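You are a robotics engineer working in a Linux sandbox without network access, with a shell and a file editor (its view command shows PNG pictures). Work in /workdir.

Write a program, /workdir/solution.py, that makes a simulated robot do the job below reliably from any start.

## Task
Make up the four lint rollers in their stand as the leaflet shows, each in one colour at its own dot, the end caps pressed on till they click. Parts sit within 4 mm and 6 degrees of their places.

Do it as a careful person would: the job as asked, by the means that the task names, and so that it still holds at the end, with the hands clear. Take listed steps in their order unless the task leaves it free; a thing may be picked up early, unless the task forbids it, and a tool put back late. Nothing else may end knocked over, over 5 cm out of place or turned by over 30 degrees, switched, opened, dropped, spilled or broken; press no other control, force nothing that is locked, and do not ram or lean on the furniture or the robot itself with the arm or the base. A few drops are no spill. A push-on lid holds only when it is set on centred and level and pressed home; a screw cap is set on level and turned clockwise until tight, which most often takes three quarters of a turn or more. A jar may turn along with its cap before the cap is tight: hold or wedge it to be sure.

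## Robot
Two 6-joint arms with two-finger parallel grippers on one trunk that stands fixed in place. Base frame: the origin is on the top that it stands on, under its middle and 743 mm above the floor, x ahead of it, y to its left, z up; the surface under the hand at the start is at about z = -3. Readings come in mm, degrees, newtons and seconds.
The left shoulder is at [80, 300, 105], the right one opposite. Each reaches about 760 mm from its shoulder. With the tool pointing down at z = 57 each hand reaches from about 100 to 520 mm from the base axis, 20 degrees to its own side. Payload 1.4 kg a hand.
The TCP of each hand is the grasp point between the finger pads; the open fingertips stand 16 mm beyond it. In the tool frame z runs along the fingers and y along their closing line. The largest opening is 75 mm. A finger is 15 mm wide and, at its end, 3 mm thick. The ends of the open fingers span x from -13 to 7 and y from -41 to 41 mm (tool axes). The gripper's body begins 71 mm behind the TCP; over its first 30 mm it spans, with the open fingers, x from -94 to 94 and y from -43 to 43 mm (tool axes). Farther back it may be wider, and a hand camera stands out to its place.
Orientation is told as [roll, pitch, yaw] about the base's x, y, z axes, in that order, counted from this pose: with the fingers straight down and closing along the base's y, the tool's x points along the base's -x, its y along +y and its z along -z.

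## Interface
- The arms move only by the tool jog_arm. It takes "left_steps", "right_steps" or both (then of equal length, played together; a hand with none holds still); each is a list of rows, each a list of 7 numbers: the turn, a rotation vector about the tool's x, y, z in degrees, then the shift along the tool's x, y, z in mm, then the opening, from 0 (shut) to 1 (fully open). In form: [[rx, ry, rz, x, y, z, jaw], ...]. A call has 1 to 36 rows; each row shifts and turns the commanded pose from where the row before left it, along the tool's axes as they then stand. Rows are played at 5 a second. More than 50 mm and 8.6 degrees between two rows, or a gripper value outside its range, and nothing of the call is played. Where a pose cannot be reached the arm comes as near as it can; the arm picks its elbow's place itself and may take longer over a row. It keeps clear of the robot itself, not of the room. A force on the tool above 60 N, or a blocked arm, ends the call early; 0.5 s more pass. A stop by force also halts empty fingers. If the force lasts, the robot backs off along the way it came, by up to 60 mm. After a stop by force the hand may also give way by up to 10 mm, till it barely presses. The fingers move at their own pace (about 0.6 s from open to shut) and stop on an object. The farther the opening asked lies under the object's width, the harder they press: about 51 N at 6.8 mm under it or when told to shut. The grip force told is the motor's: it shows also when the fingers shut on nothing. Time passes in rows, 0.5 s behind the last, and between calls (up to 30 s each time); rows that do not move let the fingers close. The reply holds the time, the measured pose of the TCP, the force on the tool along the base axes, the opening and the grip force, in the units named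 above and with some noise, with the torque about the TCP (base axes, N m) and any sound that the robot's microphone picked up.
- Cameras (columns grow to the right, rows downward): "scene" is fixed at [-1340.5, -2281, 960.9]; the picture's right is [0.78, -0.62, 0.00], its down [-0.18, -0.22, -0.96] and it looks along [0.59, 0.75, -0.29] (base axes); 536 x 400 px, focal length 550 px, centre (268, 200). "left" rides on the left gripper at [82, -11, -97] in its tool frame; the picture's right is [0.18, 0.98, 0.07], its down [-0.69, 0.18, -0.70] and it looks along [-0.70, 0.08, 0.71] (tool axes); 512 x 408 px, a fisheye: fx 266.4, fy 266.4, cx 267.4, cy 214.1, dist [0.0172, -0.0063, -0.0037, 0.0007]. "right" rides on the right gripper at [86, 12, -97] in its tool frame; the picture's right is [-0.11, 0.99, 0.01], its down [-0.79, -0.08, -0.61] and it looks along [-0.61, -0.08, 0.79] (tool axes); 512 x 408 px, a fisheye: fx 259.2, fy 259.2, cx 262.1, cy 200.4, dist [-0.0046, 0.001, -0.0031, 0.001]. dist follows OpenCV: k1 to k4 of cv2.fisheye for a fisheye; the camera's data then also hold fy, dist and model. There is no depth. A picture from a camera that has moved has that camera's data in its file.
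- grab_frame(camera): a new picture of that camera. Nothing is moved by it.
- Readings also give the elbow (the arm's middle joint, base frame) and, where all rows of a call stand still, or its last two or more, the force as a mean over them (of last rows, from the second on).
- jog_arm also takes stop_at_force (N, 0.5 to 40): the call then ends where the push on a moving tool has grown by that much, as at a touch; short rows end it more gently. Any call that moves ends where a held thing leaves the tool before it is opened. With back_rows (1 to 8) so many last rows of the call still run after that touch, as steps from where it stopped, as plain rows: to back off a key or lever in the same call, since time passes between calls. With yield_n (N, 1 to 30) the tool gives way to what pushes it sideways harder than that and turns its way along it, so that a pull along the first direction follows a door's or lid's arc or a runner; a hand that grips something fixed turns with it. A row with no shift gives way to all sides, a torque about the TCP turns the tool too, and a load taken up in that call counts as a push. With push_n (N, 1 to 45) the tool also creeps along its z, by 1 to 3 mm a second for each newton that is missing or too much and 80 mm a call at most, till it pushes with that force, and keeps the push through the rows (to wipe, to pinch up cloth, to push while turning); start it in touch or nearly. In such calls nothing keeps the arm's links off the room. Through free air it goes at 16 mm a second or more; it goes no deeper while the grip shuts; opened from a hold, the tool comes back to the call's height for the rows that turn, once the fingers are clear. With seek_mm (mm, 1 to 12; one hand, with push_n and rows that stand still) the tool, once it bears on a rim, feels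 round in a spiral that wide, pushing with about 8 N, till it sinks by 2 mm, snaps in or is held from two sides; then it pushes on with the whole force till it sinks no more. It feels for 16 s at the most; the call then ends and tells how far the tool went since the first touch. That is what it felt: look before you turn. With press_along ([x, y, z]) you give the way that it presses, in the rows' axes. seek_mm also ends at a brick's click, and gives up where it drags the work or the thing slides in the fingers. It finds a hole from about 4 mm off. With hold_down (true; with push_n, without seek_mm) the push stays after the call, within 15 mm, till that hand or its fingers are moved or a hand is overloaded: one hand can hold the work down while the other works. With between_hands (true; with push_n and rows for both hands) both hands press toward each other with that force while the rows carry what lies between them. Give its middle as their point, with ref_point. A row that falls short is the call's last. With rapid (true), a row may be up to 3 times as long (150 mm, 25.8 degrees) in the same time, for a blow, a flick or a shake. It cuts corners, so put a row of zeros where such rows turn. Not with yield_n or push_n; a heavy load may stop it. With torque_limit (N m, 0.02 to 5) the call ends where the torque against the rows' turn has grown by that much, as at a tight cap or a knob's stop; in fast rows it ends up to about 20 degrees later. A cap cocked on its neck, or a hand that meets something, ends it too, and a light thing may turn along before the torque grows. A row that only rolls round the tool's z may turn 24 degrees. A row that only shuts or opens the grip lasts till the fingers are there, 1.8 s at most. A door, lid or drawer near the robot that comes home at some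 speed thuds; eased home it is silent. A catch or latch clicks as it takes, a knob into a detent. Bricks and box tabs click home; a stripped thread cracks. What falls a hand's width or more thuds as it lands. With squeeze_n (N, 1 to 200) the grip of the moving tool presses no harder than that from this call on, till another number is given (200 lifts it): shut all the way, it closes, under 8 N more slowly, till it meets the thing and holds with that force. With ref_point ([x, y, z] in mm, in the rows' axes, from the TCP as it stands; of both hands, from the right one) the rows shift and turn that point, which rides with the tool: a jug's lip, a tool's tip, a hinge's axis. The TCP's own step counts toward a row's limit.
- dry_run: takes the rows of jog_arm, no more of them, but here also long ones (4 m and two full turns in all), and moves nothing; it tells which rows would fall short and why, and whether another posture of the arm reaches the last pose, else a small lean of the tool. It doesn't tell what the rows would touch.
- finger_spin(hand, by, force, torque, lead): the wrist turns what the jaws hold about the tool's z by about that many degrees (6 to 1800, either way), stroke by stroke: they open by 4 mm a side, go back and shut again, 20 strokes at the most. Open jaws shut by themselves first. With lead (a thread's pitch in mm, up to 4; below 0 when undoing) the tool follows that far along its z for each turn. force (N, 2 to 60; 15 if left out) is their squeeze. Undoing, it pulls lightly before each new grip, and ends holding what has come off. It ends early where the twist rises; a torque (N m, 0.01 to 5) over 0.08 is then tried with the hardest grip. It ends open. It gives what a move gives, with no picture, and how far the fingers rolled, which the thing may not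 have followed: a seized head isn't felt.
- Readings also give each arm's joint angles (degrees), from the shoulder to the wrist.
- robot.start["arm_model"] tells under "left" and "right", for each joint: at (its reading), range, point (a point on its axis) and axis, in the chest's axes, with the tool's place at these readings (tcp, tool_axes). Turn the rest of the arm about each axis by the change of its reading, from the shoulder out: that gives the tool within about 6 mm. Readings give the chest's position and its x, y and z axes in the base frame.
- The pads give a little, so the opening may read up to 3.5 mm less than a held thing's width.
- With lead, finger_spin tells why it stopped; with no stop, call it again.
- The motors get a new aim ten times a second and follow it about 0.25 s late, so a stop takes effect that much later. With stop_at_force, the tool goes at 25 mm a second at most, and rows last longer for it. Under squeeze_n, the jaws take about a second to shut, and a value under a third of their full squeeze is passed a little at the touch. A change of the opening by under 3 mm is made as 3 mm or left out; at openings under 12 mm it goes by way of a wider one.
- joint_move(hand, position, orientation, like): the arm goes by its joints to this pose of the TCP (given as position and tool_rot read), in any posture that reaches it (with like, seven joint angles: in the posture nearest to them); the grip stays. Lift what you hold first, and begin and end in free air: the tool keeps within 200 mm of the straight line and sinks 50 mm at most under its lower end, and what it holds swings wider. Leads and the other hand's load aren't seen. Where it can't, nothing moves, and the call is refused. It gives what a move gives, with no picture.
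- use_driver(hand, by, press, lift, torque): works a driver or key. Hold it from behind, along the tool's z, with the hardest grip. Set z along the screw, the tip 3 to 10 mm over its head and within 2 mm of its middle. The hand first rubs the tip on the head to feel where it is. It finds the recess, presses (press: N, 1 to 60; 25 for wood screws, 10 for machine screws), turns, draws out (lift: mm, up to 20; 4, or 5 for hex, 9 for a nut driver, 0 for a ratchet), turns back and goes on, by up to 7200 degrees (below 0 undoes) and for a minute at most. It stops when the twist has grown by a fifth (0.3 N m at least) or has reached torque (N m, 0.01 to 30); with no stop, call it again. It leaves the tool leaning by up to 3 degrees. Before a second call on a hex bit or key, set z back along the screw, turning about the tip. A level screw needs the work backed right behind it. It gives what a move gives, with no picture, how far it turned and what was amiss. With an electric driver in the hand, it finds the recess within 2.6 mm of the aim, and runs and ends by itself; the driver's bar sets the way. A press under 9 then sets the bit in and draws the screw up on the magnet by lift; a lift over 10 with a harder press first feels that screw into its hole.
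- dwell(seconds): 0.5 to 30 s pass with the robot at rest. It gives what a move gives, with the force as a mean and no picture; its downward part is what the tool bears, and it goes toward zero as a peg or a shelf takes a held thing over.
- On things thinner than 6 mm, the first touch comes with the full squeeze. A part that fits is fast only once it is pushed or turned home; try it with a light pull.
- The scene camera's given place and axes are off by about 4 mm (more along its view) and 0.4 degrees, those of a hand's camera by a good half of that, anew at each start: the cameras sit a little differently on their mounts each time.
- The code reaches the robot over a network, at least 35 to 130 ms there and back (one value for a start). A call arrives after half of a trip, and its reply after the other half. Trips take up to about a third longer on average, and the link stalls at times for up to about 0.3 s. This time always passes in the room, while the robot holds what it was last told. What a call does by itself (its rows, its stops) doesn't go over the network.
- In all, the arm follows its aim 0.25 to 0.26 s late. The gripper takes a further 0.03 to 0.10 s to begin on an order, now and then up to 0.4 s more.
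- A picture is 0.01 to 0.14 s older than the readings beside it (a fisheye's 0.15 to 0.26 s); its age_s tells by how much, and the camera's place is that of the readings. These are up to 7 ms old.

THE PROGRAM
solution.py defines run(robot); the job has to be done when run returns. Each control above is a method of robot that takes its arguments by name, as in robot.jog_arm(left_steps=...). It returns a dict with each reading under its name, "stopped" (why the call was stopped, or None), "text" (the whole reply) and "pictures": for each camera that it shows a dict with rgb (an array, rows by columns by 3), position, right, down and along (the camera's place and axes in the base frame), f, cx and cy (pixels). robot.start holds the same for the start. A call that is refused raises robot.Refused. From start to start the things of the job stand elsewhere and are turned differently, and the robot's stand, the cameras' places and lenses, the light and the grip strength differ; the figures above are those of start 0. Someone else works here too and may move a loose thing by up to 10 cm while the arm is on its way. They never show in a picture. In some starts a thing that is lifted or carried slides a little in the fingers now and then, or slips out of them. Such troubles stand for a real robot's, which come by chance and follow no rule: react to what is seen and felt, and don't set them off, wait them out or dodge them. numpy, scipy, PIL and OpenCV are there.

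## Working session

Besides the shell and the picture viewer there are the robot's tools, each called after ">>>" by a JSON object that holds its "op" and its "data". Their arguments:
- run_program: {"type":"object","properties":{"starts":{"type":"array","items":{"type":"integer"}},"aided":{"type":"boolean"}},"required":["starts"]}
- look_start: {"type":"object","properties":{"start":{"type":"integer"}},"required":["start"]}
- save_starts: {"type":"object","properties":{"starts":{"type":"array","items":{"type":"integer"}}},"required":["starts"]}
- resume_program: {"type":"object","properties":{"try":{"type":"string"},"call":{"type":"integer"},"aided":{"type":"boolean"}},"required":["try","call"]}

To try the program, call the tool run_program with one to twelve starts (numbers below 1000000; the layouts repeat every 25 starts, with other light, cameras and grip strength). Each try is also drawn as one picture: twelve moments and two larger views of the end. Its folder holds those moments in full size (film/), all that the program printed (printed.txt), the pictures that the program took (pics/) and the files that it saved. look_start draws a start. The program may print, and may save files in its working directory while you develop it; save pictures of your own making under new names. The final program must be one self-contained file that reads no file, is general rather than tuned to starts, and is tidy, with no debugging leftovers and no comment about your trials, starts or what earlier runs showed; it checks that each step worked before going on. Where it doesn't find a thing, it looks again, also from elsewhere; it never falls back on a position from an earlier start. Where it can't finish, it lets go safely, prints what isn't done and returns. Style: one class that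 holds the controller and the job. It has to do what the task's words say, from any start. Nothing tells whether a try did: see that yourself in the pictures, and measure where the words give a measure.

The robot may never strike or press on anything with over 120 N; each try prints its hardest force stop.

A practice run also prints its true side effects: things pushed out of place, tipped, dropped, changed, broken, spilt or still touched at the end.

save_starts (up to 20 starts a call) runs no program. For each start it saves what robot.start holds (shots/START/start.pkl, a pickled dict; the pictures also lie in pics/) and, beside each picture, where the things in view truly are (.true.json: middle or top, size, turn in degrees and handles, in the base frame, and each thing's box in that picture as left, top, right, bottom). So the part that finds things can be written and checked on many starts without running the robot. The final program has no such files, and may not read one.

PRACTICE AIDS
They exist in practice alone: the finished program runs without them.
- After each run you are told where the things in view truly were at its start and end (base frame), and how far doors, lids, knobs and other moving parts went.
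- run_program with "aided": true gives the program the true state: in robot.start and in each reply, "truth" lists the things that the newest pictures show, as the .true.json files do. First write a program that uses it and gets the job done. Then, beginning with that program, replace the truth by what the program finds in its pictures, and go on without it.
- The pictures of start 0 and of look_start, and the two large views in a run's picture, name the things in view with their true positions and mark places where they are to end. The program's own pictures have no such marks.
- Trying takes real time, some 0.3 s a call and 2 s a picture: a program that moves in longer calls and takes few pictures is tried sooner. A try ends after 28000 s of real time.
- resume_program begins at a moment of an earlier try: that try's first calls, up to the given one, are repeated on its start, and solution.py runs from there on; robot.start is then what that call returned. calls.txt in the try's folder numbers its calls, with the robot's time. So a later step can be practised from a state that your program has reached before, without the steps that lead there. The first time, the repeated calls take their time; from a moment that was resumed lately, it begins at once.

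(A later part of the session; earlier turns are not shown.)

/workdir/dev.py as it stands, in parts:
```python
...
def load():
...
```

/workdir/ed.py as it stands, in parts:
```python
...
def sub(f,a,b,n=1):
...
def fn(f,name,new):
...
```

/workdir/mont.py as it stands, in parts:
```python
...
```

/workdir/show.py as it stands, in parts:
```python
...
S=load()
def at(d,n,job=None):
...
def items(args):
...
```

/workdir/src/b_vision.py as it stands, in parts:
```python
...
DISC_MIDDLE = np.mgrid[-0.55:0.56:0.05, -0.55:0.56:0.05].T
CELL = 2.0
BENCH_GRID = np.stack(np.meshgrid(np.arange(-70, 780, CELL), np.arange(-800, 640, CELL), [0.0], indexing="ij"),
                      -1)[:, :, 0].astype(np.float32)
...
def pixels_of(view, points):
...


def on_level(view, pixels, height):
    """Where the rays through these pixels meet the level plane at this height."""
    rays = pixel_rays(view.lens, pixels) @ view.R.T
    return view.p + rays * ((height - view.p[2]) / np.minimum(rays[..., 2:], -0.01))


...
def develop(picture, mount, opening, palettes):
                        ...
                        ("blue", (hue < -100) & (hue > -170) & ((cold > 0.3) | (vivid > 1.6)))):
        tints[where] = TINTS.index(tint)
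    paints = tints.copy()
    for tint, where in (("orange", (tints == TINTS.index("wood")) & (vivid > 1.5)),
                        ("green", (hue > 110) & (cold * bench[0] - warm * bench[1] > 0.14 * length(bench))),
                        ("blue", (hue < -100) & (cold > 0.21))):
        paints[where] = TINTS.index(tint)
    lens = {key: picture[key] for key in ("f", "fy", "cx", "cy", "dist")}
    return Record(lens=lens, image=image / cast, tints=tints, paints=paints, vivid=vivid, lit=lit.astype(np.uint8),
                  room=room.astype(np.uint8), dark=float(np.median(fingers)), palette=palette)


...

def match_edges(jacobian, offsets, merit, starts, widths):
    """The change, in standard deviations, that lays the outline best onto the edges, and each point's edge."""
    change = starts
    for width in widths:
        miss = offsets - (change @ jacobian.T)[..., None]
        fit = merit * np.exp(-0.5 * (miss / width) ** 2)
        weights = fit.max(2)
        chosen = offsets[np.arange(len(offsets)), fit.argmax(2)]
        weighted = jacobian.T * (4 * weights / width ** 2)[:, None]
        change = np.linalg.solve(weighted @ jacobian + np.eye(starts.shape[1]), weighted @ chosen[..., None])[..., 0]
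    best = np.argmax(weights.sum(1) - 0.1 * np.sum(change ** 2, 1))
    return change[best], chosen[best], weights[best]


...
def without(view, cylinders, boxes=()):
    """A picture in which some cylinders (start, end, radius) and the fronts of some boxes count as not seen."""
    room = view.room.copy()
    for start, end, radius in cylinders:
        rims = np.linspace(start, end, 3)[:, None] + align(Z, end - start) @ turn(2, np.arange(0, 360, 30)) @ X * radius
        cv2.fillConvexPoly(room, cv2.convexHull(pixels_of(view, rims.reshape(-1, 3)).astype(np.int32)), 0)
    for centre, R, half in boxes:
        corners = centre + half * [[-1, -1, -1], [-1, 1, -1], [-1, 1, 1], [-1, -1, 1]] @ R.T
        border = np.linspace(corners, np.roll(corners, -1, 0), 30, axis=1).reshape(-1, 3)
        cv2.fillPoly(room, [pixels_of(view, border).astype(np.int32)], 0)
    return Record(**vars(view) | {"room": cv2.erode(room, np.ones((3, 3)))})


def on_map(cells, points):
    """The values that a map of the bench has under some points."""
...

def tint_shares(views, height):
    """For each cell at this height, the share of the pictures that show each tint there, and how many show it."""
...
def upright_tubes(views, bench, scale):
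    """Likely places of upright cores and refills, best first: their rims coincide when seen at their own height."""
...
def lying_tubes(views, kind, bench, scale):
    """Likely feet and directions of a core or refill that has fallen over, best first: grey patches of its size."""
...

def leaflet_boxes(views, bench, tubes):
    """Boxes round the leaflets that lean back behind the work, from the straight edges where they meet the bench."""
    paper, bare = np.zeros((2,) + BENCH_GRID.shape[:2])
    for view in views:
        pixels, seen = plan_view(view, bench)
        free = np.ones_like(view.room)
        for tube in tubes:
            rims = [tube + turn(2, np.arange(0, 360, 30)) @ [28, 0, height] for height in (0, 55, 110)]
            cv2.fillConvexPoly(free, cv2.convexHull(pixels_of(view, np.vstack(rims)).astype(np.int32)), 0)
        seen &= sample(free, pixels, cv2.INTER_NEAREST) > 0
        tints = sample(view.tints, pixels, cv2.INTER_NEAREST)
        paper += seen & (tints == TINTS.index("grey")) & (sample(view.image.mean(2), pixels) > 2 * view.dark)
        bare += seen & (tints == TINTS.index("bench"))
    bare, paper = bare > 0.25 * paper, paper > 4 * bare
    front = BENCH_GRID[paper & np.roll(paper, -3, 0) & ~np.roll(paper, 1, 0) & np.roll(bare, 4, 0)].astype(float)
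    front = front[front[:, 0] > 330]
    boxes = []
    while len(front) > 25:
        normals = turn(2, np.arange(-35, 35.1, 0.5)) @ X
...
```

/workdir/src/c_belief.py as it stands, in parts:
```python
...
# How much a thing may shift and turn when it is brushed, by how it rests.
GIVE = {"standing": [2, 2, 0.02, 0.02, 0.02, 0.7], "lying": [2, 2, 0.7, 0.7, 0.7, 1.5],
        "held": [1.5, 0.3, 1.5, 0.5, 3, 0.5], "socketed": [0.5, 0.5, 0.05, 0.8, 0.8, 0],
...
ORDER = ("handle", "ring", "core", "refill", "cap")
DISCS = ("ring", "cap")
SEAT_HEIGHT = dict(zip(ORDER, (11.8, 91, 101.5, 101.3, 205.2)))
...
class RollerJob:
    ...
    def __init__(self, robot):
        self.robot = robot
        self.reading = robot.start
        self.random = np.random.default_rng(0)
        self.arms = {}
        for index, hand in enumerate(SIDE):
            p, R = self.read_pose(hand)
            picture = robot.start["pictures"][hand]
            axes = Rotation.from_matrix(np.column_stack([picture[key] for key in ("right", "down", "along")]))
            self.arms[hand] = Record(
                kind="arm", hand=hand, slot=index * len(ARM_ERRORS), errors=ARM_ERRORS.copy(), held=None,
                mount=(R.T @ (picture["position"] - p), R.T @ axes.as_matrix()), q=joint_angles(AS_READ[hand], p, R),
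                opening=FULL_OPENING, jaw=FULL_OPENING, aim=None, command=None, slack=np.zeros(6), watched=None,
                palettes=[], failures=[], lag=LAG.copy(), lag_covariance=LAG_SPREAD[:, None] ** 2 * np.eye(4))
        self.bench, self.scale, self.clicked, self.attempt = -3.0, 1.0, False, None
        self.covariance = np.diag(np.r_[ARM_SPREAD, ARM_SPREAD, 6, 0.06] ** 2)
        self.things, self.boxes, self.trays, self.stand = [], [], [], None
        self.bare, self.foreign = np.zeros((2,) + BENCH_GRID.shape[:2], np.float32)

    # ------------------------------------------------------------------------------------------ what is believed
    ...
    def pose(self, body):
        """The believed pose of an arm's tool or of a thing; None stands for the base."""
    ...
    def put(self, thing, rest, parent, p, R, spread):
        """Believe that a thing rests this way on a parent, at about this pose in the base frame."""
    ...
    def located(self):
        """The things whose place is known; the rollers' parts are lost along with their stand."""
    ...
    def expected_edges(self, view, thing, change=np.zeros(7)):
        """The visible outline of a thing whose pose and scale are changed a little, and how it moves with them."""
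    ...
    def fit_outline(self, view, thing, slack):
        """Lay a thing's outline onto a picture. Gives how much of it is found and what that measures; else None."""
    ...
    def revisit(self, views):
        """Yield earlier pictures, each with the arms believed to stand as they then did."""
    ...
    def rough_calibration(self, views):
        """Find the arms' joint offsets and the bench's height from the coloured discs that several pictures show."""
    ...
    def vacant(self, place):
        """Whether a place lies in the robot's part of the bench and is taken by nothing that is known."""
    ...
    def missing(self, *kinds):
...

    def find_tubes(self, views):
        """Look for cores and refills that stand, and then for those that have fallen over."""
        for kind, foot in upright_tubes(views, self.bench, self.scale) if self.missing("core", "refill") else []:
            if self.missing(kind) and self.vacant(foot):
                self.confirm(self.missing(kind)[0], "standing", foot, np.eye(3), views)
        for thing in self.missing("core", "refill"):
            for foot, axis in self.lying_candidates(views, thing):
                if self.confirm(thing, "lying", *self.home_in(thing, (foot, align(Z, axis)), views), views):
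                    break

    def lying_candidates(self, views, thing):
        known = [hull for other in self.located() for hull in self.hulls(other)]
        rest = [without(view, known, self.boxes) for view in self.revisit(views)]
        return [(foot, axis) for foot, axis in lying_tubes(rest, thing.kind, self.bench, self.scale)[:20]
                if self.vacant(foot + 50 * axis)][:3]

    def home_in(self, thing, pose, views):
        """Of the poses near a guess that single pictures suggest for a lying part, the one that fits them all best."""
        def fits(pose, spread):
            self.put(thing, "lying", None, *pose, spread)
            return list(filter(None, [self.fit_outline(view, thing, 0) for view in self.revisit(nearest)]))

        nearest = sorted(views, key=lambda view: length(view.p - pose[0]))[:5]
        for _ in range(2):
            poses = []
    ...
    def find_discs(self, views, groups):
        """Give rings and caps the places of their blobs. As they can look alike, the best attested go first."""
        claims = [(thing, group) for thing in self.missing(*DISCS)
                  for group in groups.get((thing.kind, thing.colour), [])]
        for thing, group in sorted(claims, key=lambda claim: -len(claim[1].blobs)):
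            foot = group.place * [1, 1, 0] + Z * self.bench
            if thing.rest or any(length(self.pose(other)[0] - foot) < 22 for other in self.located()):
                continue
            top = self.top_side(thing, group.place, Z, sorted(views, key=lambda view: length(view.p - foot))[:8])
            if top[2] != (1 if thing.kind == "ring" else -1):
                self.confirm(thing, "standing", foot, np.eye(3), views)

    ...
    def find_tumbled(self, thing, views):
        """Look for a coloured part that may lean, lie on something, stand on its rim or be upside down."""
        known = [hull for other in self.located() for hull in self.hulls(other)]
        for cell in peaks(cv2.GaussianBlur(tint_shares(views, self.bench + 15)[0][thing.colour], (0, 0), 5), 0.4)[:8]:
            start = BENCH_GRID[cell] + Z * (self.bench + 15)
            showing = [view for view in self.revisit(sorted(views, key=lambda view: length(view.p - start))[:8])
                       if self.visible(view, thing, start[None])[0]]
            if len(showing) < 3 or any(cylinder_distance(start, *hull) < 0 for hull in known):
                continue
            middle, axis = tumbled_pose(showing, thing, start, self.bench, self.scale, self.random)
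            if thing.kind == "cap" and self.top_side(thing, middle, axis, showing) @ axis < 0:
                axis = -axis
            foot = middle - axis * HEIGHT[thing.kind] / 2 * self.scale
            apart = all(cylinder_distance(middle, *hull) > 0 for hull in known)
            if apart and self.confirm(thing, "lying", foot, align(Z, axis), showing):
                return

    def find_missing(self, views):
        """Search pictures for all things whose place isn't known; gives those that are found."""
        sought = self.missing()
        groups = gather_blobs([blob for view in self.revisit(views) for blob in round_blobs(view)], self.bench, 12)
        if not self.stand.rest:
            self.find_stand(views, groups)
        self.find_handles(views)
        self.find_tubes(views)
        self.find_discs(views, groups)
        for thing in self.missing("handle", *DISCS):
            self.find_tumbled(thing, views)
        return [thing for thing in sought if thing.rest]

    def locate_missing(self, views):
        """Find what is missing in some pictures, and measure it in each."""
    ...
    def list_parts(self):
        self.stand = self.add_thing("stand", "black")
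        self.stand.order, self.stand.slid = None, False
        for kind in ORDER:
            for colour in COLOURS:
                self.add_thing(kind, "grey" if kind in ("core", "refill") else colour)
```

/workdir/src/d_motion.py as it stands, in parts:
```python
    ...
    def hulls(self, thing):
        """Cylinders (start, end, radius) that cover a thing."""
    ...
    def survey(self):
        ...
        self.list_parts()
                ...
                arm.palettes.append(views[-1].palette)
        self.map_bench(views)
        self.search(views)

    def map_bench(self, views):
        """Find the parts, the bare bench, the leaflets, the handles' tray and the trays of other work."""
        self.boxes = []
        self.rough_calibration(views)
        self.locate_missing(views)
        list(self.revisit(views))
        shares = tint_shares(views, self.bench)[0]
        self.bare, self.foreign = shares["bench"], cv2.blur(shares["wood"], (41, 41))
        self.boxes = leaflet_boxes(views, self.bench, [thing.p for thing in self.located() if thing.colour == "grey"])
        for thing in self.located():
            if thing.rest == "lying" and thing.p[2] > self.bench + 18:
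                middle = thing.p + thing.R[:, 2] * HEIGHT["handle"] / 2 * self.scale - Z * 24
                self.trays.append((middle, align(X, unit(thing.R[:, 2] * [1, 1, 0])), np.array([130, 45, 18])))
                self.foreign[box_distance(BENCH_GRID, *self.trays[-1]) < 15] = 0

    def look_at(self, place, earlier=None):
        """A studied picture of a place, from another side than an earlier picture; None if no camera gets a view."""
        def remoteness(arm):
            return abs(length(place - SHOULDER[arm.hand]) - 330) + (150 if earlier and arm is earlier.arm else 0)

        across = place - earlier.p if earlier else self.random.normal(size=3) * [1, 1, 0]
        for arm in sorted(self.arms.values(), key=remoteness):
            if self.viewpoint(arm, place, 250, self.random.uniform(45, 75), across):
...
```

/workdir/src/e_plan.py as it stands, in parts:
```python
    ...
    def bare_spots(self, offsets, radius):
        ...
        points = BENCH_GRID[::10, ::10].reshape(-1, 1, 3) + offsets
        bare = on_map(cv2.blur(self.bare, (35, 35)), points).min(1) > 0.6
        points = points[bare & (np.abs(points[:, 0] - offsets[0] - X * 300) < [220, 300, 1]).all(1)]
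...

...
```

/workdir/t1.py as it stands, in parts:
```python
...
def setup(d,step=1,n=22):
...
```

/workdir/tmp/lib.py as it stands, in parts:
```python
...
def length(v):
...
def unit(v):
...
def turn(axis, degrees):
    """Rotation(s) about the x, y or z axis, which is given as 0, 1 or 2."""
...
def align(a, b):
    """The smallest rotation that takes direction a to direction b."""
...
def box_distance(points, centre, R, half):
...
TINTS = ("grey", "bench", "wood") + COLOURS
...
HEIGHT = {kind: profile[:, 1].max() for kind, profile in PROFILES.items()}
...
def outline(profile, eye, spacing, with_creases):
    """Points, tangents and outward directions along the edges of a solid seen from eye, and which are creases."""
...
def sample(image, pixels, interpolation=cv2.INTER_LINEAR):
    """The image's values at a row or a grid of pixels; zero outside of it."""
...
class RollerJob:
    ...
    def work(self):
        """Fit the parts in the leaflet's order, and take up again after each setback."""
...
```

View /workdir/tmp/a.png

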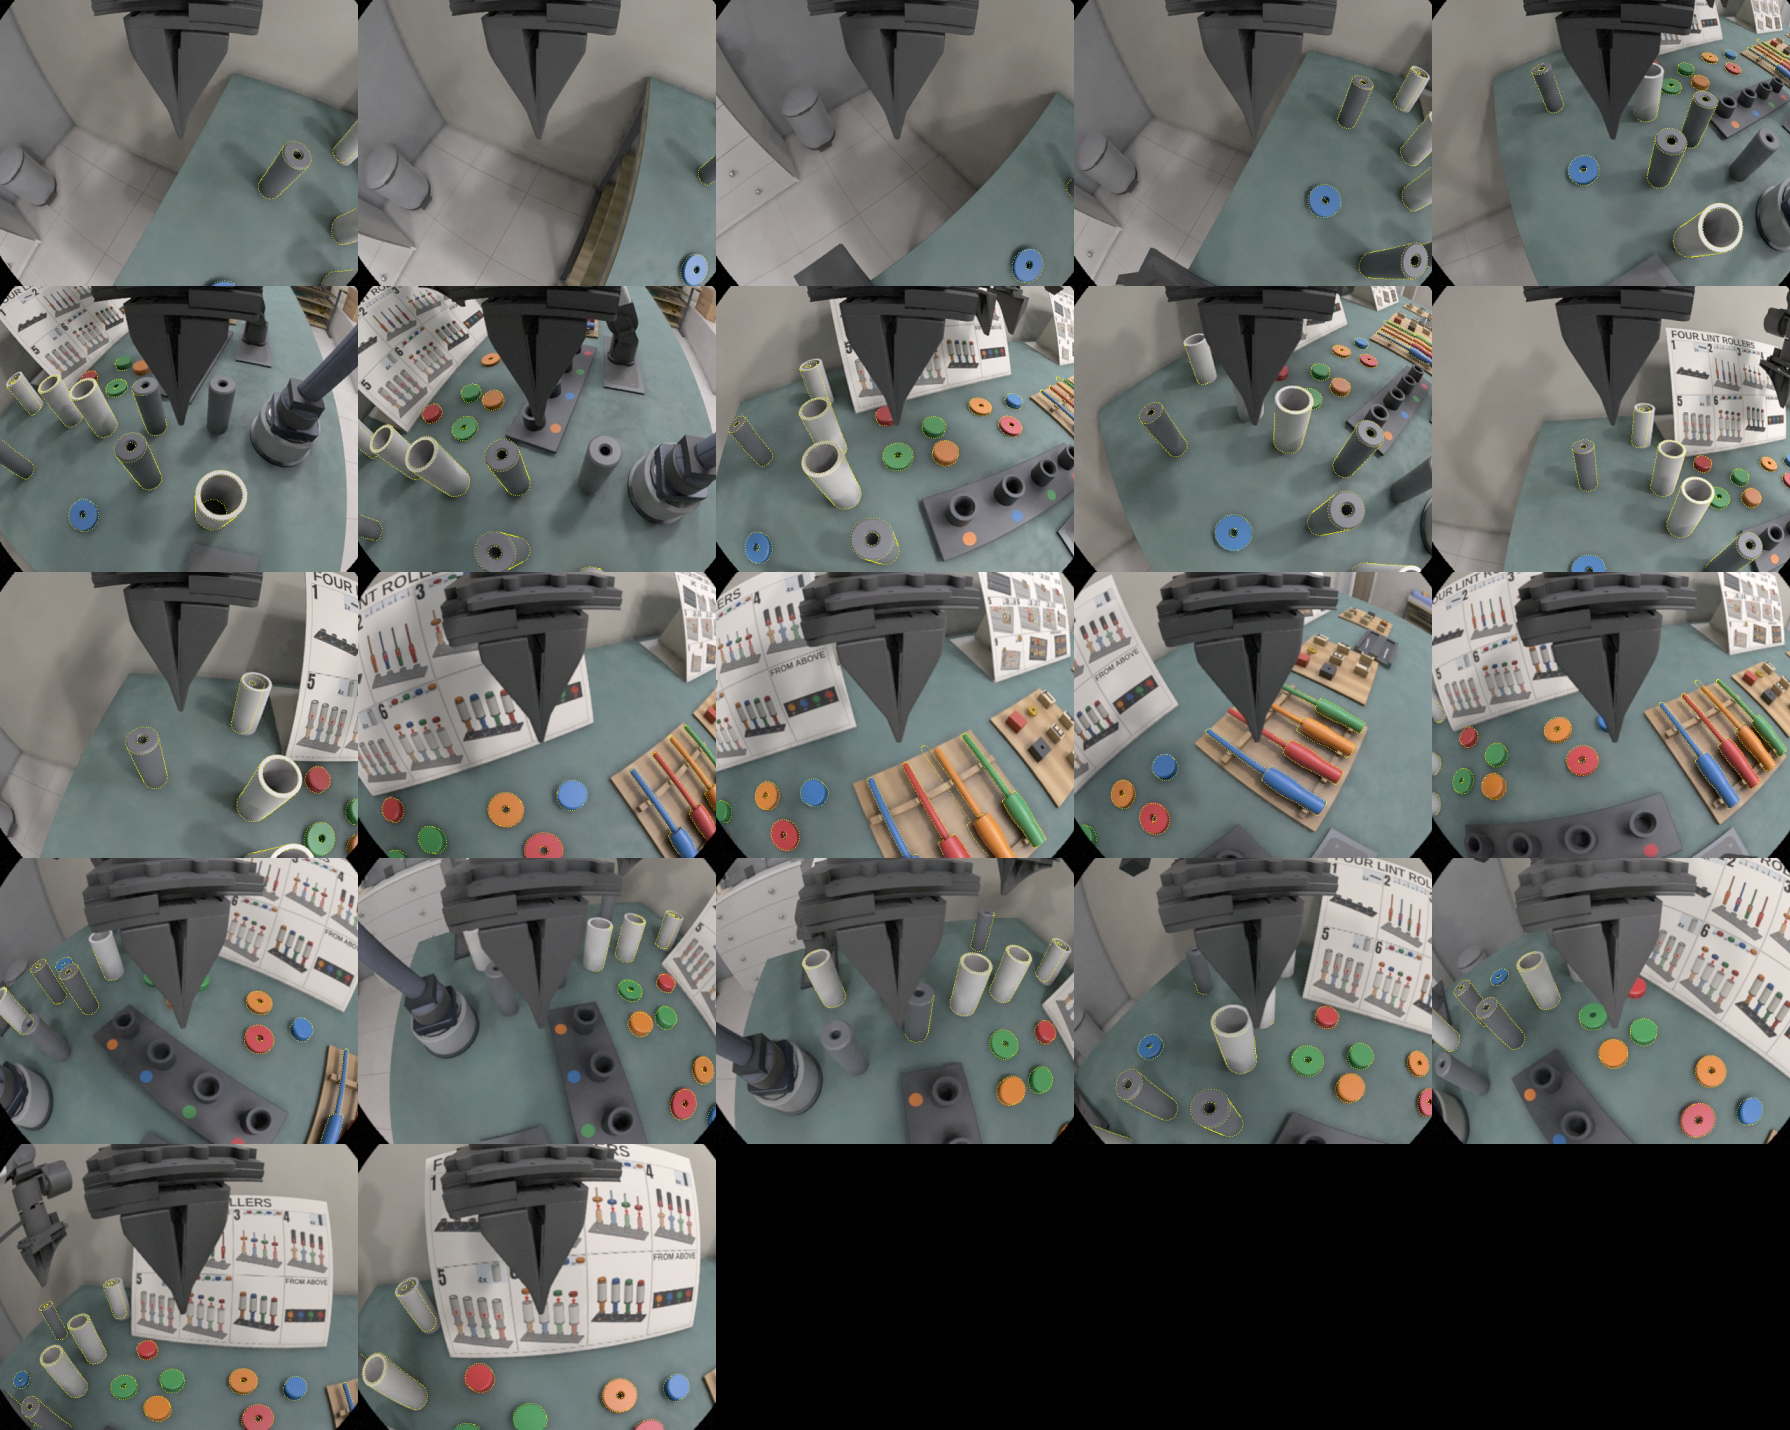

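```bash
cd /workdir && export OMP_NUM_THREADS=1; ls -d runs/*/log.pkl | wc -l; cat > t100.py <<'EOF'
"""brightness of tubes in logged pictures"""
from show import *
import random
random.seed(0)
for d in sorted(glob.glob('/workdir/runs/0%s*'%sys.argv[1])):
    fs=sorted(glob.glob(d+'/v*.pkl'))[:200]
    if len(fs)<60: continue
    R={'core':[],'refill':[]}
    for f in random.sample(fs,24):
        j,v=at(d,int(f[-8:-4]));g=v.image.mean(2);bench=(v.tints==S.TINTS.index('bench'))&(v.room>0)
        if bench.sum()<3000: continue
        for t in j.located():
            if t.colour=='grey' and t.rest in('standing','lying') and S.length(t.p-v.p)<480:
                e=j.expected_edges(v,t)
                if e.share>.6:
                    b=S.sample(g,e.pixels-2*e.normals);b=np.percentile(b,70);R[t.kind].append([b/v.dark,b/np.median(g[bench])])
    print(d[-11:],*['%s %d %s'%(k,len(r),np.percentile(r,[5,50,95],axis=0).T.ravel().round(1)) for k,r in R.items() if r],flush=True)
EOF
timeout 500 python t100.py '2[68]' > tmp/o1 2>&1 & timeout 500 python t100.py '3[012]' > tmp/o2 2>&1; wait; cat tmp/o1 tmp/o2
```

```text
58
026_start10 core 7 [2.3 2.9 4.1 0.6 0.8 0.9] refill 5 [5.2 5.4 6.  1.6 1.8 2.1]
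026_start11 core 22 [1.5 2.1 3.4 0.6 0.9 1.1] refill 25 [2.9 5.1 8.3 1.7 2.2 2.9]
026_start12 core 12 [1.4 2.2 3.1 0.7 0.9 1. ] refill 14 [3.9 5.4 6.6 1.  2.1 2.4]
026_start13 core 16 [2.  3.3 4.3 0.6 0.8 0.9] refill 4 [5.4 6.  6.6 1.4 1.7 1.9]
/026_start5 core 7 [1.8 2.3 3.  0.6 0.9 1. ] refill 14 [4.4 7.1 9.2 1.7 2.1 2.4]
/026_start7 core 5 [3.1 4.5 4.6 0.8 1.  1. ] refill 8 [4.4 5.9 7.3 1.3 1.9 2.2]
/026_start8 core 28 [2.1 2.7 4.1 0.7 0.9 1. ] refill 11 [ 3.7  5.2 10.7  1.1  1.5  2.7]
/026_start9 core 16 [1.3 2.  3.2 0.6 0.9 1.1] refill 9 [3.7 4.9 6.8 1.5 1.9 2.3]
/028_start1 core 11 [1.2 2.1 3.1 0.5 0.9 1.2] refill 12 [ 3.7  6.2 11.1  1.8  2.3  2.8]
028_start14 core 15 [1.5 2.  3.2 0.7 1.  1.2] refill 26 [2.7 6.  9.8 1.6 2.1 3. ]
028_start15 core 2 [1.7 2.7 3.7 0.5 0.7 0.9] refill 1 [7.  7.  7.  1.6 1.6 1.6]
028_start16 core 10 [1.9 2.5 3.5 1.  1.1 1.7] refill 5 [3.2 4.5 5.2 2.  2.4 2.8]
028_start17 core 4 [1.4 1.5 2.2 0.5 0.7 0.8] refill 20 [ 4.   5.4 11.5  1.4  1.7  2.4]
/028_start9 core 13 [1.3 2.3 3.4 0.5 0.9 1. ] refill 11 [3.3 4.5 6.7 1.3 1.7 2.3]
030_start34 core 13 [1.9 2.7 3.8 0.7 0.9 1.3] refill 10 [4.1 5.8 8.9 1.9 2.3 3.1]
030_start39 core 3 [2.3 2.5 2.8 0.8 0.9 1. ] refill 9 [5.  5.7 7.5 1.6 1.7 2. ]
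030_start40 core 6 [2.4 3.2 5.  0.6 0.8 0.9] refill 3 [5.7 6.1 6.5 1.8 1.8 1.9]
030_start43 core 12 [2.4 3.2 3.5 0.7 0.8 0.9] refill 18 [ 4.3  6.5 11.6  1.4  2.1  2.5]
030_start44 core 13 [1.7 2.5 3.1 0.5 0.8 0.9] refill 10 [4.6 6.4 7.4 1.3 1.8 2. ]
/030_start6 core 7 [1.7 2.3 4.9 0.7 0.8 1.1] refill 15 [ 3.4  6.8 12.5  1.4  2.1  2.5]
031_start25 core 15 [1.9 2.6 3.5 0.7 0.9 1. ] refill 13 [3.7 5.3 8.5 1.5 2.1 2.3]
031_start27 core 13 [1.4 2.3 3.2 0.5 0.8 0.9] refill 13 [4.  5.4 9.  1.3 1.7 2.7]
031_start31 core 13 [1.4 2.7 4.6 0.8 1.2 1.5] refill 20 [3.2 6.5 8.7 2.2 2.4 2.9]
031_start41 core 15 [1.6 2.8 3.6 0.7 0.8 1.1] refill 4 [5.1 5.7 6.  2.  2.1 2.2]
031_start42 core 2 [1.7 1.8 1.8 0.8 0.9 0.9] refill 5 [4.4 5.5 6.2 1.5 1.9 2.2]
031_start56 core 15 [1.7 2.6 4.7 0.6 0.7 1. ] refill 15 [ 3.7  6.1 12.   1.3  1.9  2.3]
032_start26 core 9 [1.8 2.7 4.  0.8 1.1 1.3] refill 20 [4.  5.3 8.7 1.4 2.4 2.9]
032_start29 core 9 [1.  2.5 3.8 0.6 0.8 0.9] refill 8 [ 4.8  5.3 11.7  1.9  2.4  2.7]
032_start30 core 5 [1.8 2.3 3.7 0.5 0.6 0.9] refill 18 [4.5 7.  7.6 1.4 1.7 2. ]
032_start32 core 9 [1.  1.9 3.6 0.5 0.6 0.7] refill 21 [4.3 5.5 8.9 1.2 1.7 2.1]
032_start33 core 29 [1.3 2.1 4.6 0.6 0.7 1. ] refill 7 [3.3 3.7 4.2 1.2 1.6 1.8]
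032_start35 core 21 [1.9 2.4 3.6 0.9 1.  1.2] refill 14 [4.5 5.2 6.6 2.1 2.3 3. ]
032_start38 core 21 [1.3 2.6 4.  0.6 0.8 1. ] refill 14 [3.4 6.5 7.7 1.5 2.1 2.5]
032_start81 core 16 [1.3 2.3 3.8 0.8 1.  1.8] refill 14 [3.2 6.4 9.  1.3 2.1 2.8]
```

```bash
cd /workdir && export OMP_NUM_THREADS=1; cat > e1.py <<'EOF'
from ed import *
fn('c_belief.py','confirm','''
    def evidence(self, thing, rest, p, R, views):
        """Suppose a missing thing at a place, and tell by how much more than is needed its outline shows there."""
        tilt = 5 if thing.kind in DISCS else 1.7
        spread = [3, 3, 9, 0.02, 0.02, 0] if rest == "standing" else [4, 4, 2, tilt, tilt, tilt]
        self.put(thing, rest, None, p, R, spread)
        sightings = []
        for view in self.revisit(nearest(views, p)):
            fit = self.fit_outline(view, thing, 0)
            if fit and fit.share > 0.5:
                sightings.append((fit.support, lightness(view, fit.edge)))
        thing.rest = None
        if not sightings or (thing.kind != "handle" and on_map(self.foreign, p[None])[0] > 0.35):
            return -1
        support, light = np.median(sightings, 0)
        needed = 0.55 if thing.kind == "handle" else 0.85 if thing.colour == "grey" and len(sightings) == 1 else 0.65
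        return support - needed - 0.3 * np.clip({"core": light - 1.3, "refill": 1.3 - light}.get(thing.kind, 0), 0, 1)

    def confirm(self, thing, rest, p, R, views):
        """Try a place for a missing thing, and keep it only if the pictures bear it out."""
        thing.rest = rest if self.evidence(thing, rest, p, R, views) >= 0 else None
        return bool(thing.rest)
''')
fn('c_belief.py','lying_candidates','')
fn('c_belief.py','find_tubes','''
    def find_tubes(self, views):
        """Look for cores and refills that stand, the clearest first, and then for those that have fallen over."""
        def possible(place):
            return on_map(self.bare, place[None])[0] > 0.5 and self.vacant(place)

        claims = [(kind, foot) for kind, foot in upright_tubes(views, self.bench, self.scale)[:80]
                  if self.missing(kind) and possible(foot)][:8 + 3 * len(self.missing(*TUBES))]
        merits = [self.evidence(self.missing(kind)[0], "standing", foot, np.eye(3), views) for kind, foot in claims]
        for merit, (kind, foot) in sorted(zip(merits, claims), key=lambda pair: -pair[0]):
            if merit >= 0 and self.missing(kind) and self.vacant(foot):
                self.confirm(self.missing(kind)[0], "standing", foot, np.eye(3), views)
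        for thing in self.missing(*TUBES):
            patches = lying_tubes(self.unexplained(views), thing.kind, self.bench, self.scale)[:40]
            for foot, axis in [(foot, axis) for foot, axis in patches if possible(foot + 50 * axis)][:3]:
                if self.confirm(thing, "lying", *self.home_in(thing, (foot, align(Z, axis)), views), views):
                    break

    def unexplained(self, views):
        """The pictures without the things that are known."""
        known = [hull for thing in self.located() for hull in self.hulls(thing)]
        return [without(view, known, self.boxes) for view in self.revisit(views)]
''')
sub('c_belief.py','''        self.find_tubes(views)
''','''        if self.missing(*TUBES):
            self.find_tubes(views)
''')
sub('c_belief.py','DISCS = ("ring", "cap")','DISCS, TUBES = ("ring", "cap"), ("core", "refill")')
sub('c_belief.py','kind in ("core", "refill") else','kind in TUBES else')
sub('c_belief.py','''            return list(filter(None, [self.fit_outline(view, thing, 0) for view in self.revisit(nearest)]))

        nearest = sorted(views, key=lambda view: length(view.p - pose[0]))[:5]
''','''            return list(filter(None, [self.fit_outline(view, thing, 0) for view in self.revisit(views)]))

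        views = nearest(views, pose[0])[:5]
''')
sub('c_belief.py','sorted(views, key=lambda view: length(view.p - foot))[:8]','nearest(views, foot)')
sub('c_belief.py','''[view for view in self.revisit(sorted(views, key=lambda view: length(view.p - start))[:8])
                       if self.visible''','[view for view in self.revisit(nearest(views, start)) if self.visible')
sub('c_belief.py','''        self.bare, self.foreign = np.zeros((2,) + BENCH_GRID.shape[:2], np.float32)
''','''        self.bare, self.foreign = (np.full(BENCH_GRID.shape[:2], share, np.float32) for share in (UNSEEN, 0))
''')
sub('b_vision.py','CELL = 2.0\n','CELL, UNSEEN = 2.0, 0.55\n')
sub('b_vision.py','''def on_level(''','''def nearest(views, place):
    return sorted(views, key=lambda view: length(view.p - place))[:8]


def on_level(''')
sub('b_vision.py','''def match_edges(''','''def lightness(view, edge):
    """How much lighter than the bench a thing is just inside its outline."""
    return np.percentile(sample(view.image, edge.pixels - 3 * edge.normals).mean(1), 70) / view.light


def match_edges(''')
sub('b_vision.py','''    return Record(lens=lens,''','''    light = np.median((smooth[likely] / cast).mean(1)) if likely.sum() > 3000 else 2.8 * np.median(fingers)
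    return Record(lens=lens,''')
sub('b_vision.py','dark=float(np.median(fingers)), palette','dark=float(np.median(fingers)), light=light, palette')
sub('b_vision.py','def leaflet_boxes(views, bench, tubes):','def leaflet_boxes(views, bench):')
sub('b_vision.py','''        free = np.ones_like(view.room)
        for tube in tubes:
            rims = [tube + turn(2, np.arange(0, 360, 30)) @ [28, 0, height] for height in (0, 55, 110)]
            cv2.fillConvexPoly(free, cv2.convexHull(pixels_of(view, np.vstack(rims)).astype(np.int32)), 0)
        seen &= sample(free, pixels, cv2.INTER_NEAREST) > 0
''','')
sub('b_vision.py','{"room": cv2.erode(room, np.ones((3, 3)))}','{"room": cv2.erode(room, np.ones((5, 5)))}')
fn('d_motion.py','map_bench','''
    def map_bench(self, views):
        """Find the parts, the bare bench, the leaflets, the handles' tray and the trays of other work."""
        self.boxes = []
        self.rough_calibration(views)
        self.locate_missing(views)
        if self.missing(*TUBES):
            for thing in self.located():
                thing.rest = None if thing.kind in TUBES else thing.rest
            self.locate_missing(views)
        views = self.unexplained(views)
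        shares, seen = tint_shares(views, self.bench)
        self.bare = cv2.blur(np.where(seen > 0, shares["bench"], np.float32(UNSEEN)), (35, 35))
        self.foreign = cv2.blur(shares["wood"], (41, 41))
        self.boxes = leaflet_boxes(views, self.bench)
        for thing in self.located():
            if thing.kind == "handle" and thing.p[2] > self.bench + 18:
                middle = thing.p + thing.R[:, 2] * HEIGHT["handle"] / 2 * self.scale - Z * 24
                self.trays.append((middle, align(X, unit(thing.R[:, 2] * [1, 1, 0])), np.array([130, 45, 18])))
                tray = box_distance(BENCH_GRID, *self.trays[-1]) < 15
                self.bare[tray], self.foreign[tray] = UNSEEN, 0
''')
sub('e_plan.py','on_map(cv2.blur(self.bare, (35, 35)), points)','on_map(self.bare, points)')
EOF
python e1.py; python -c "import dev;dev.load()"
cat > t101.py <<'EOF'
"""offline survey against the state that the run went on with"""
from t1 import *
for d in sys.argv[1:]:
    t=time.time();L,j,views=setup(d);j.map_bench(views);dt=time.time()-t
    c=pickle.load(open(sorted(glob.glob(d+'/c*.pkl'))[0],'rb'));o=[]
    for t in j.located():
        e=min([S.length(t.p-u.p) for u in c['things'] if u.rest and (u.kind,u.colour)==(t.kind,t.colour)]+[999])
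        if e>12: o.append((t.kind,t.p.round().tolist()))
    ev=[]
    for t in j.located():
        if t.colour=='grey': r=t.rest;ev.append(j.evidence(t,r,t.p,t.R,views));t.rest=r
    bx=lambda B:' '.join(str(np.r_[(b[0]-b[1]@(b[2]*[1,1,1]))[:2],(b[0]-b[1]@(b[2]*[1,-1,1]))[:2]].astype(int)) for b in B)
    same=len(j.boxes)==len(c['boxes']) and all(min(S.length(a[0]-b[0])+abs(a[2][1]-b[2][1]) for b in c['boxes'])<25 or a[2][1]>400 for a in j.boxes)
    pickle.dump((j.bare,j.foreign),open(d+'/maps.pk','wb'))
    print(d[5:],'%.0fs'%dt,'missing',[(x.kind,x.colour) for x in j.missing()],'differs',o,'ev %.2f'%min(ev),'bare %.2f'%min(S.on_map(j.bare,t.p[None])[0] for t in j.located() if t.colour=='grey'),'' if same else 'BOXES '+bx(j.boxes)+' | '+bx(c['boxes']),flush=True)
EOF
timeout 575 python t101.py runs/032_* runs/031_* > tmp/o1 2>&1 & timeout 575 python t101.py runs/030_* runs/028_* runs/026_*  > tmp/o2 2>&1; wait; cat tmp/o1 tmp/o2
```

```text
032_start26 16s missing [] differs [] ev 0.12 bare 0.75 
032_start29 15s missing [] differs [] ev 0.20 bare 0.71 
032_start30 14s missing [] differs [] ev 0.29 bare 0.76 
032_start32 21s missing [('core', 'grey')] differs [] ev 0.07 bare 0.68 BOXES [ 562 -876  547 -532] [ 537 -320  519  110] [ 765 -867  696  727] [ 326 -691  367 -491] | [ 567 -871  550 -535] [ 539 -320  516  111] [ 771 -860  687  732] [ 327 -691  359 -530]
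032_start33 14s missing [] differs [] ev 0.15 bare 0.67 
032_start35 13s missing [] differs [] ev 0.12 bare 0.73 
032_start38 14s missing [] differs [] ev 0.16 bare 0.76 
032_start81 16s missing [('stand', 'black')] differs [('core', [243.0, -62.0, 13.0]), ('refill', [523.0, 50.0, -4.0])] ev -0.13 bare 0.66 
031_start25 15s missing [] differs [] ev 0.08 bare 0.73 
031_start27 17s missing [] differs [] ev 0.14 bare 0.72 
031_start31 16s missing [('stand', 'black')] differs [('core', [170.0, -333.0, 20.0])] ev -0.09 bare 0.62 
031_start41 15s missing [] differs [] ev 0.10 bare 0.77 
031_start42 25s missing [] differs [] ev 0.12 bare 0.74 
031_start56 16s missing [] differs [] ev 0.12 bare 0.67 
030_start34 15s missing [('ring', 'green')] differs [] ev 0.20 bare 0.69 
030_start39 14s missing [] differs [] ev 0.26 bare 0.77 
030_start40 14s missing [] differs [] ev 0.16 bare 0.77 
030_start43 23s missing [] differs [] ev 0.06 bare 0.76 
030_start44 13s missing [] differs [] ev 0.13 bare 0.70 
030_start6 14s missing [] differs [] ev 0.18 bare 0.67 
028_start1 15s missing [] differs [] ev 0.03 bare 0.75 
028_start14 13s missing [] differs [] ev 0.10 bare 0.78 
028_start15 14s missing [] differs [] ev 0.10 bare 0.77 
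028_start16 16s missing [] differs [] ev 0.20 bare 0.75 
028_start17 16s missing [] differs [] ev 0.18 bare 0.74 BOXES [ 789 -866  719  728] [ 556 -298  507  126] [ 576 -880  562 -488] [ 304 -561  385 -387] | [ 555 -298  507  126] [ 789 -866  719  728] [ 577 -875  560 -484]
028_start9 25s missing [('ring', 'green')] differs [] ev 0.10 bare 0.67 
026_start10 17s missing [] differs [] ev 0.00 bare 0.72 
026_start11 16s missing [] differs [] ev 0.24 bare 0.73 BOXES [ 445 -933  464 -657] [ 482 -398  512   28] [ 646 -953  771  637] | [ 449 -929  465 -665] [ 481 -398  507   29] [ 658 -941  755  651] [ 667 -905  675   14]
026_start12 15s missing [] differs [] ev 0.02 bare 0.75 
026_start13 17s missing [] differs [] ev 0.18 bare 0.76 BOXES [ 516 -874  505 -650] [ 492 -410  470   20] [ 715 -707  639  730] | [ 515 -874  503 -650] [ 491 -410  468   16] [ 726 -857  629  735] [ 721 -840  646   20]
026_start5 16s missing [] differs [] ev 0.16 bare 0.77 
026_start7 30s missing [('core', 'grey'), ('core', 'grey')] differs [] ev 0.21 bare 0.68 
026_start8 17s missing [] differs [] ev 0.15 bare 0.68 
026_start9 17s missing [('ring', 'green')] differs [('handle', [293.0, -499.0, 24.0])] ev 0.15 bare 0.67 
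```

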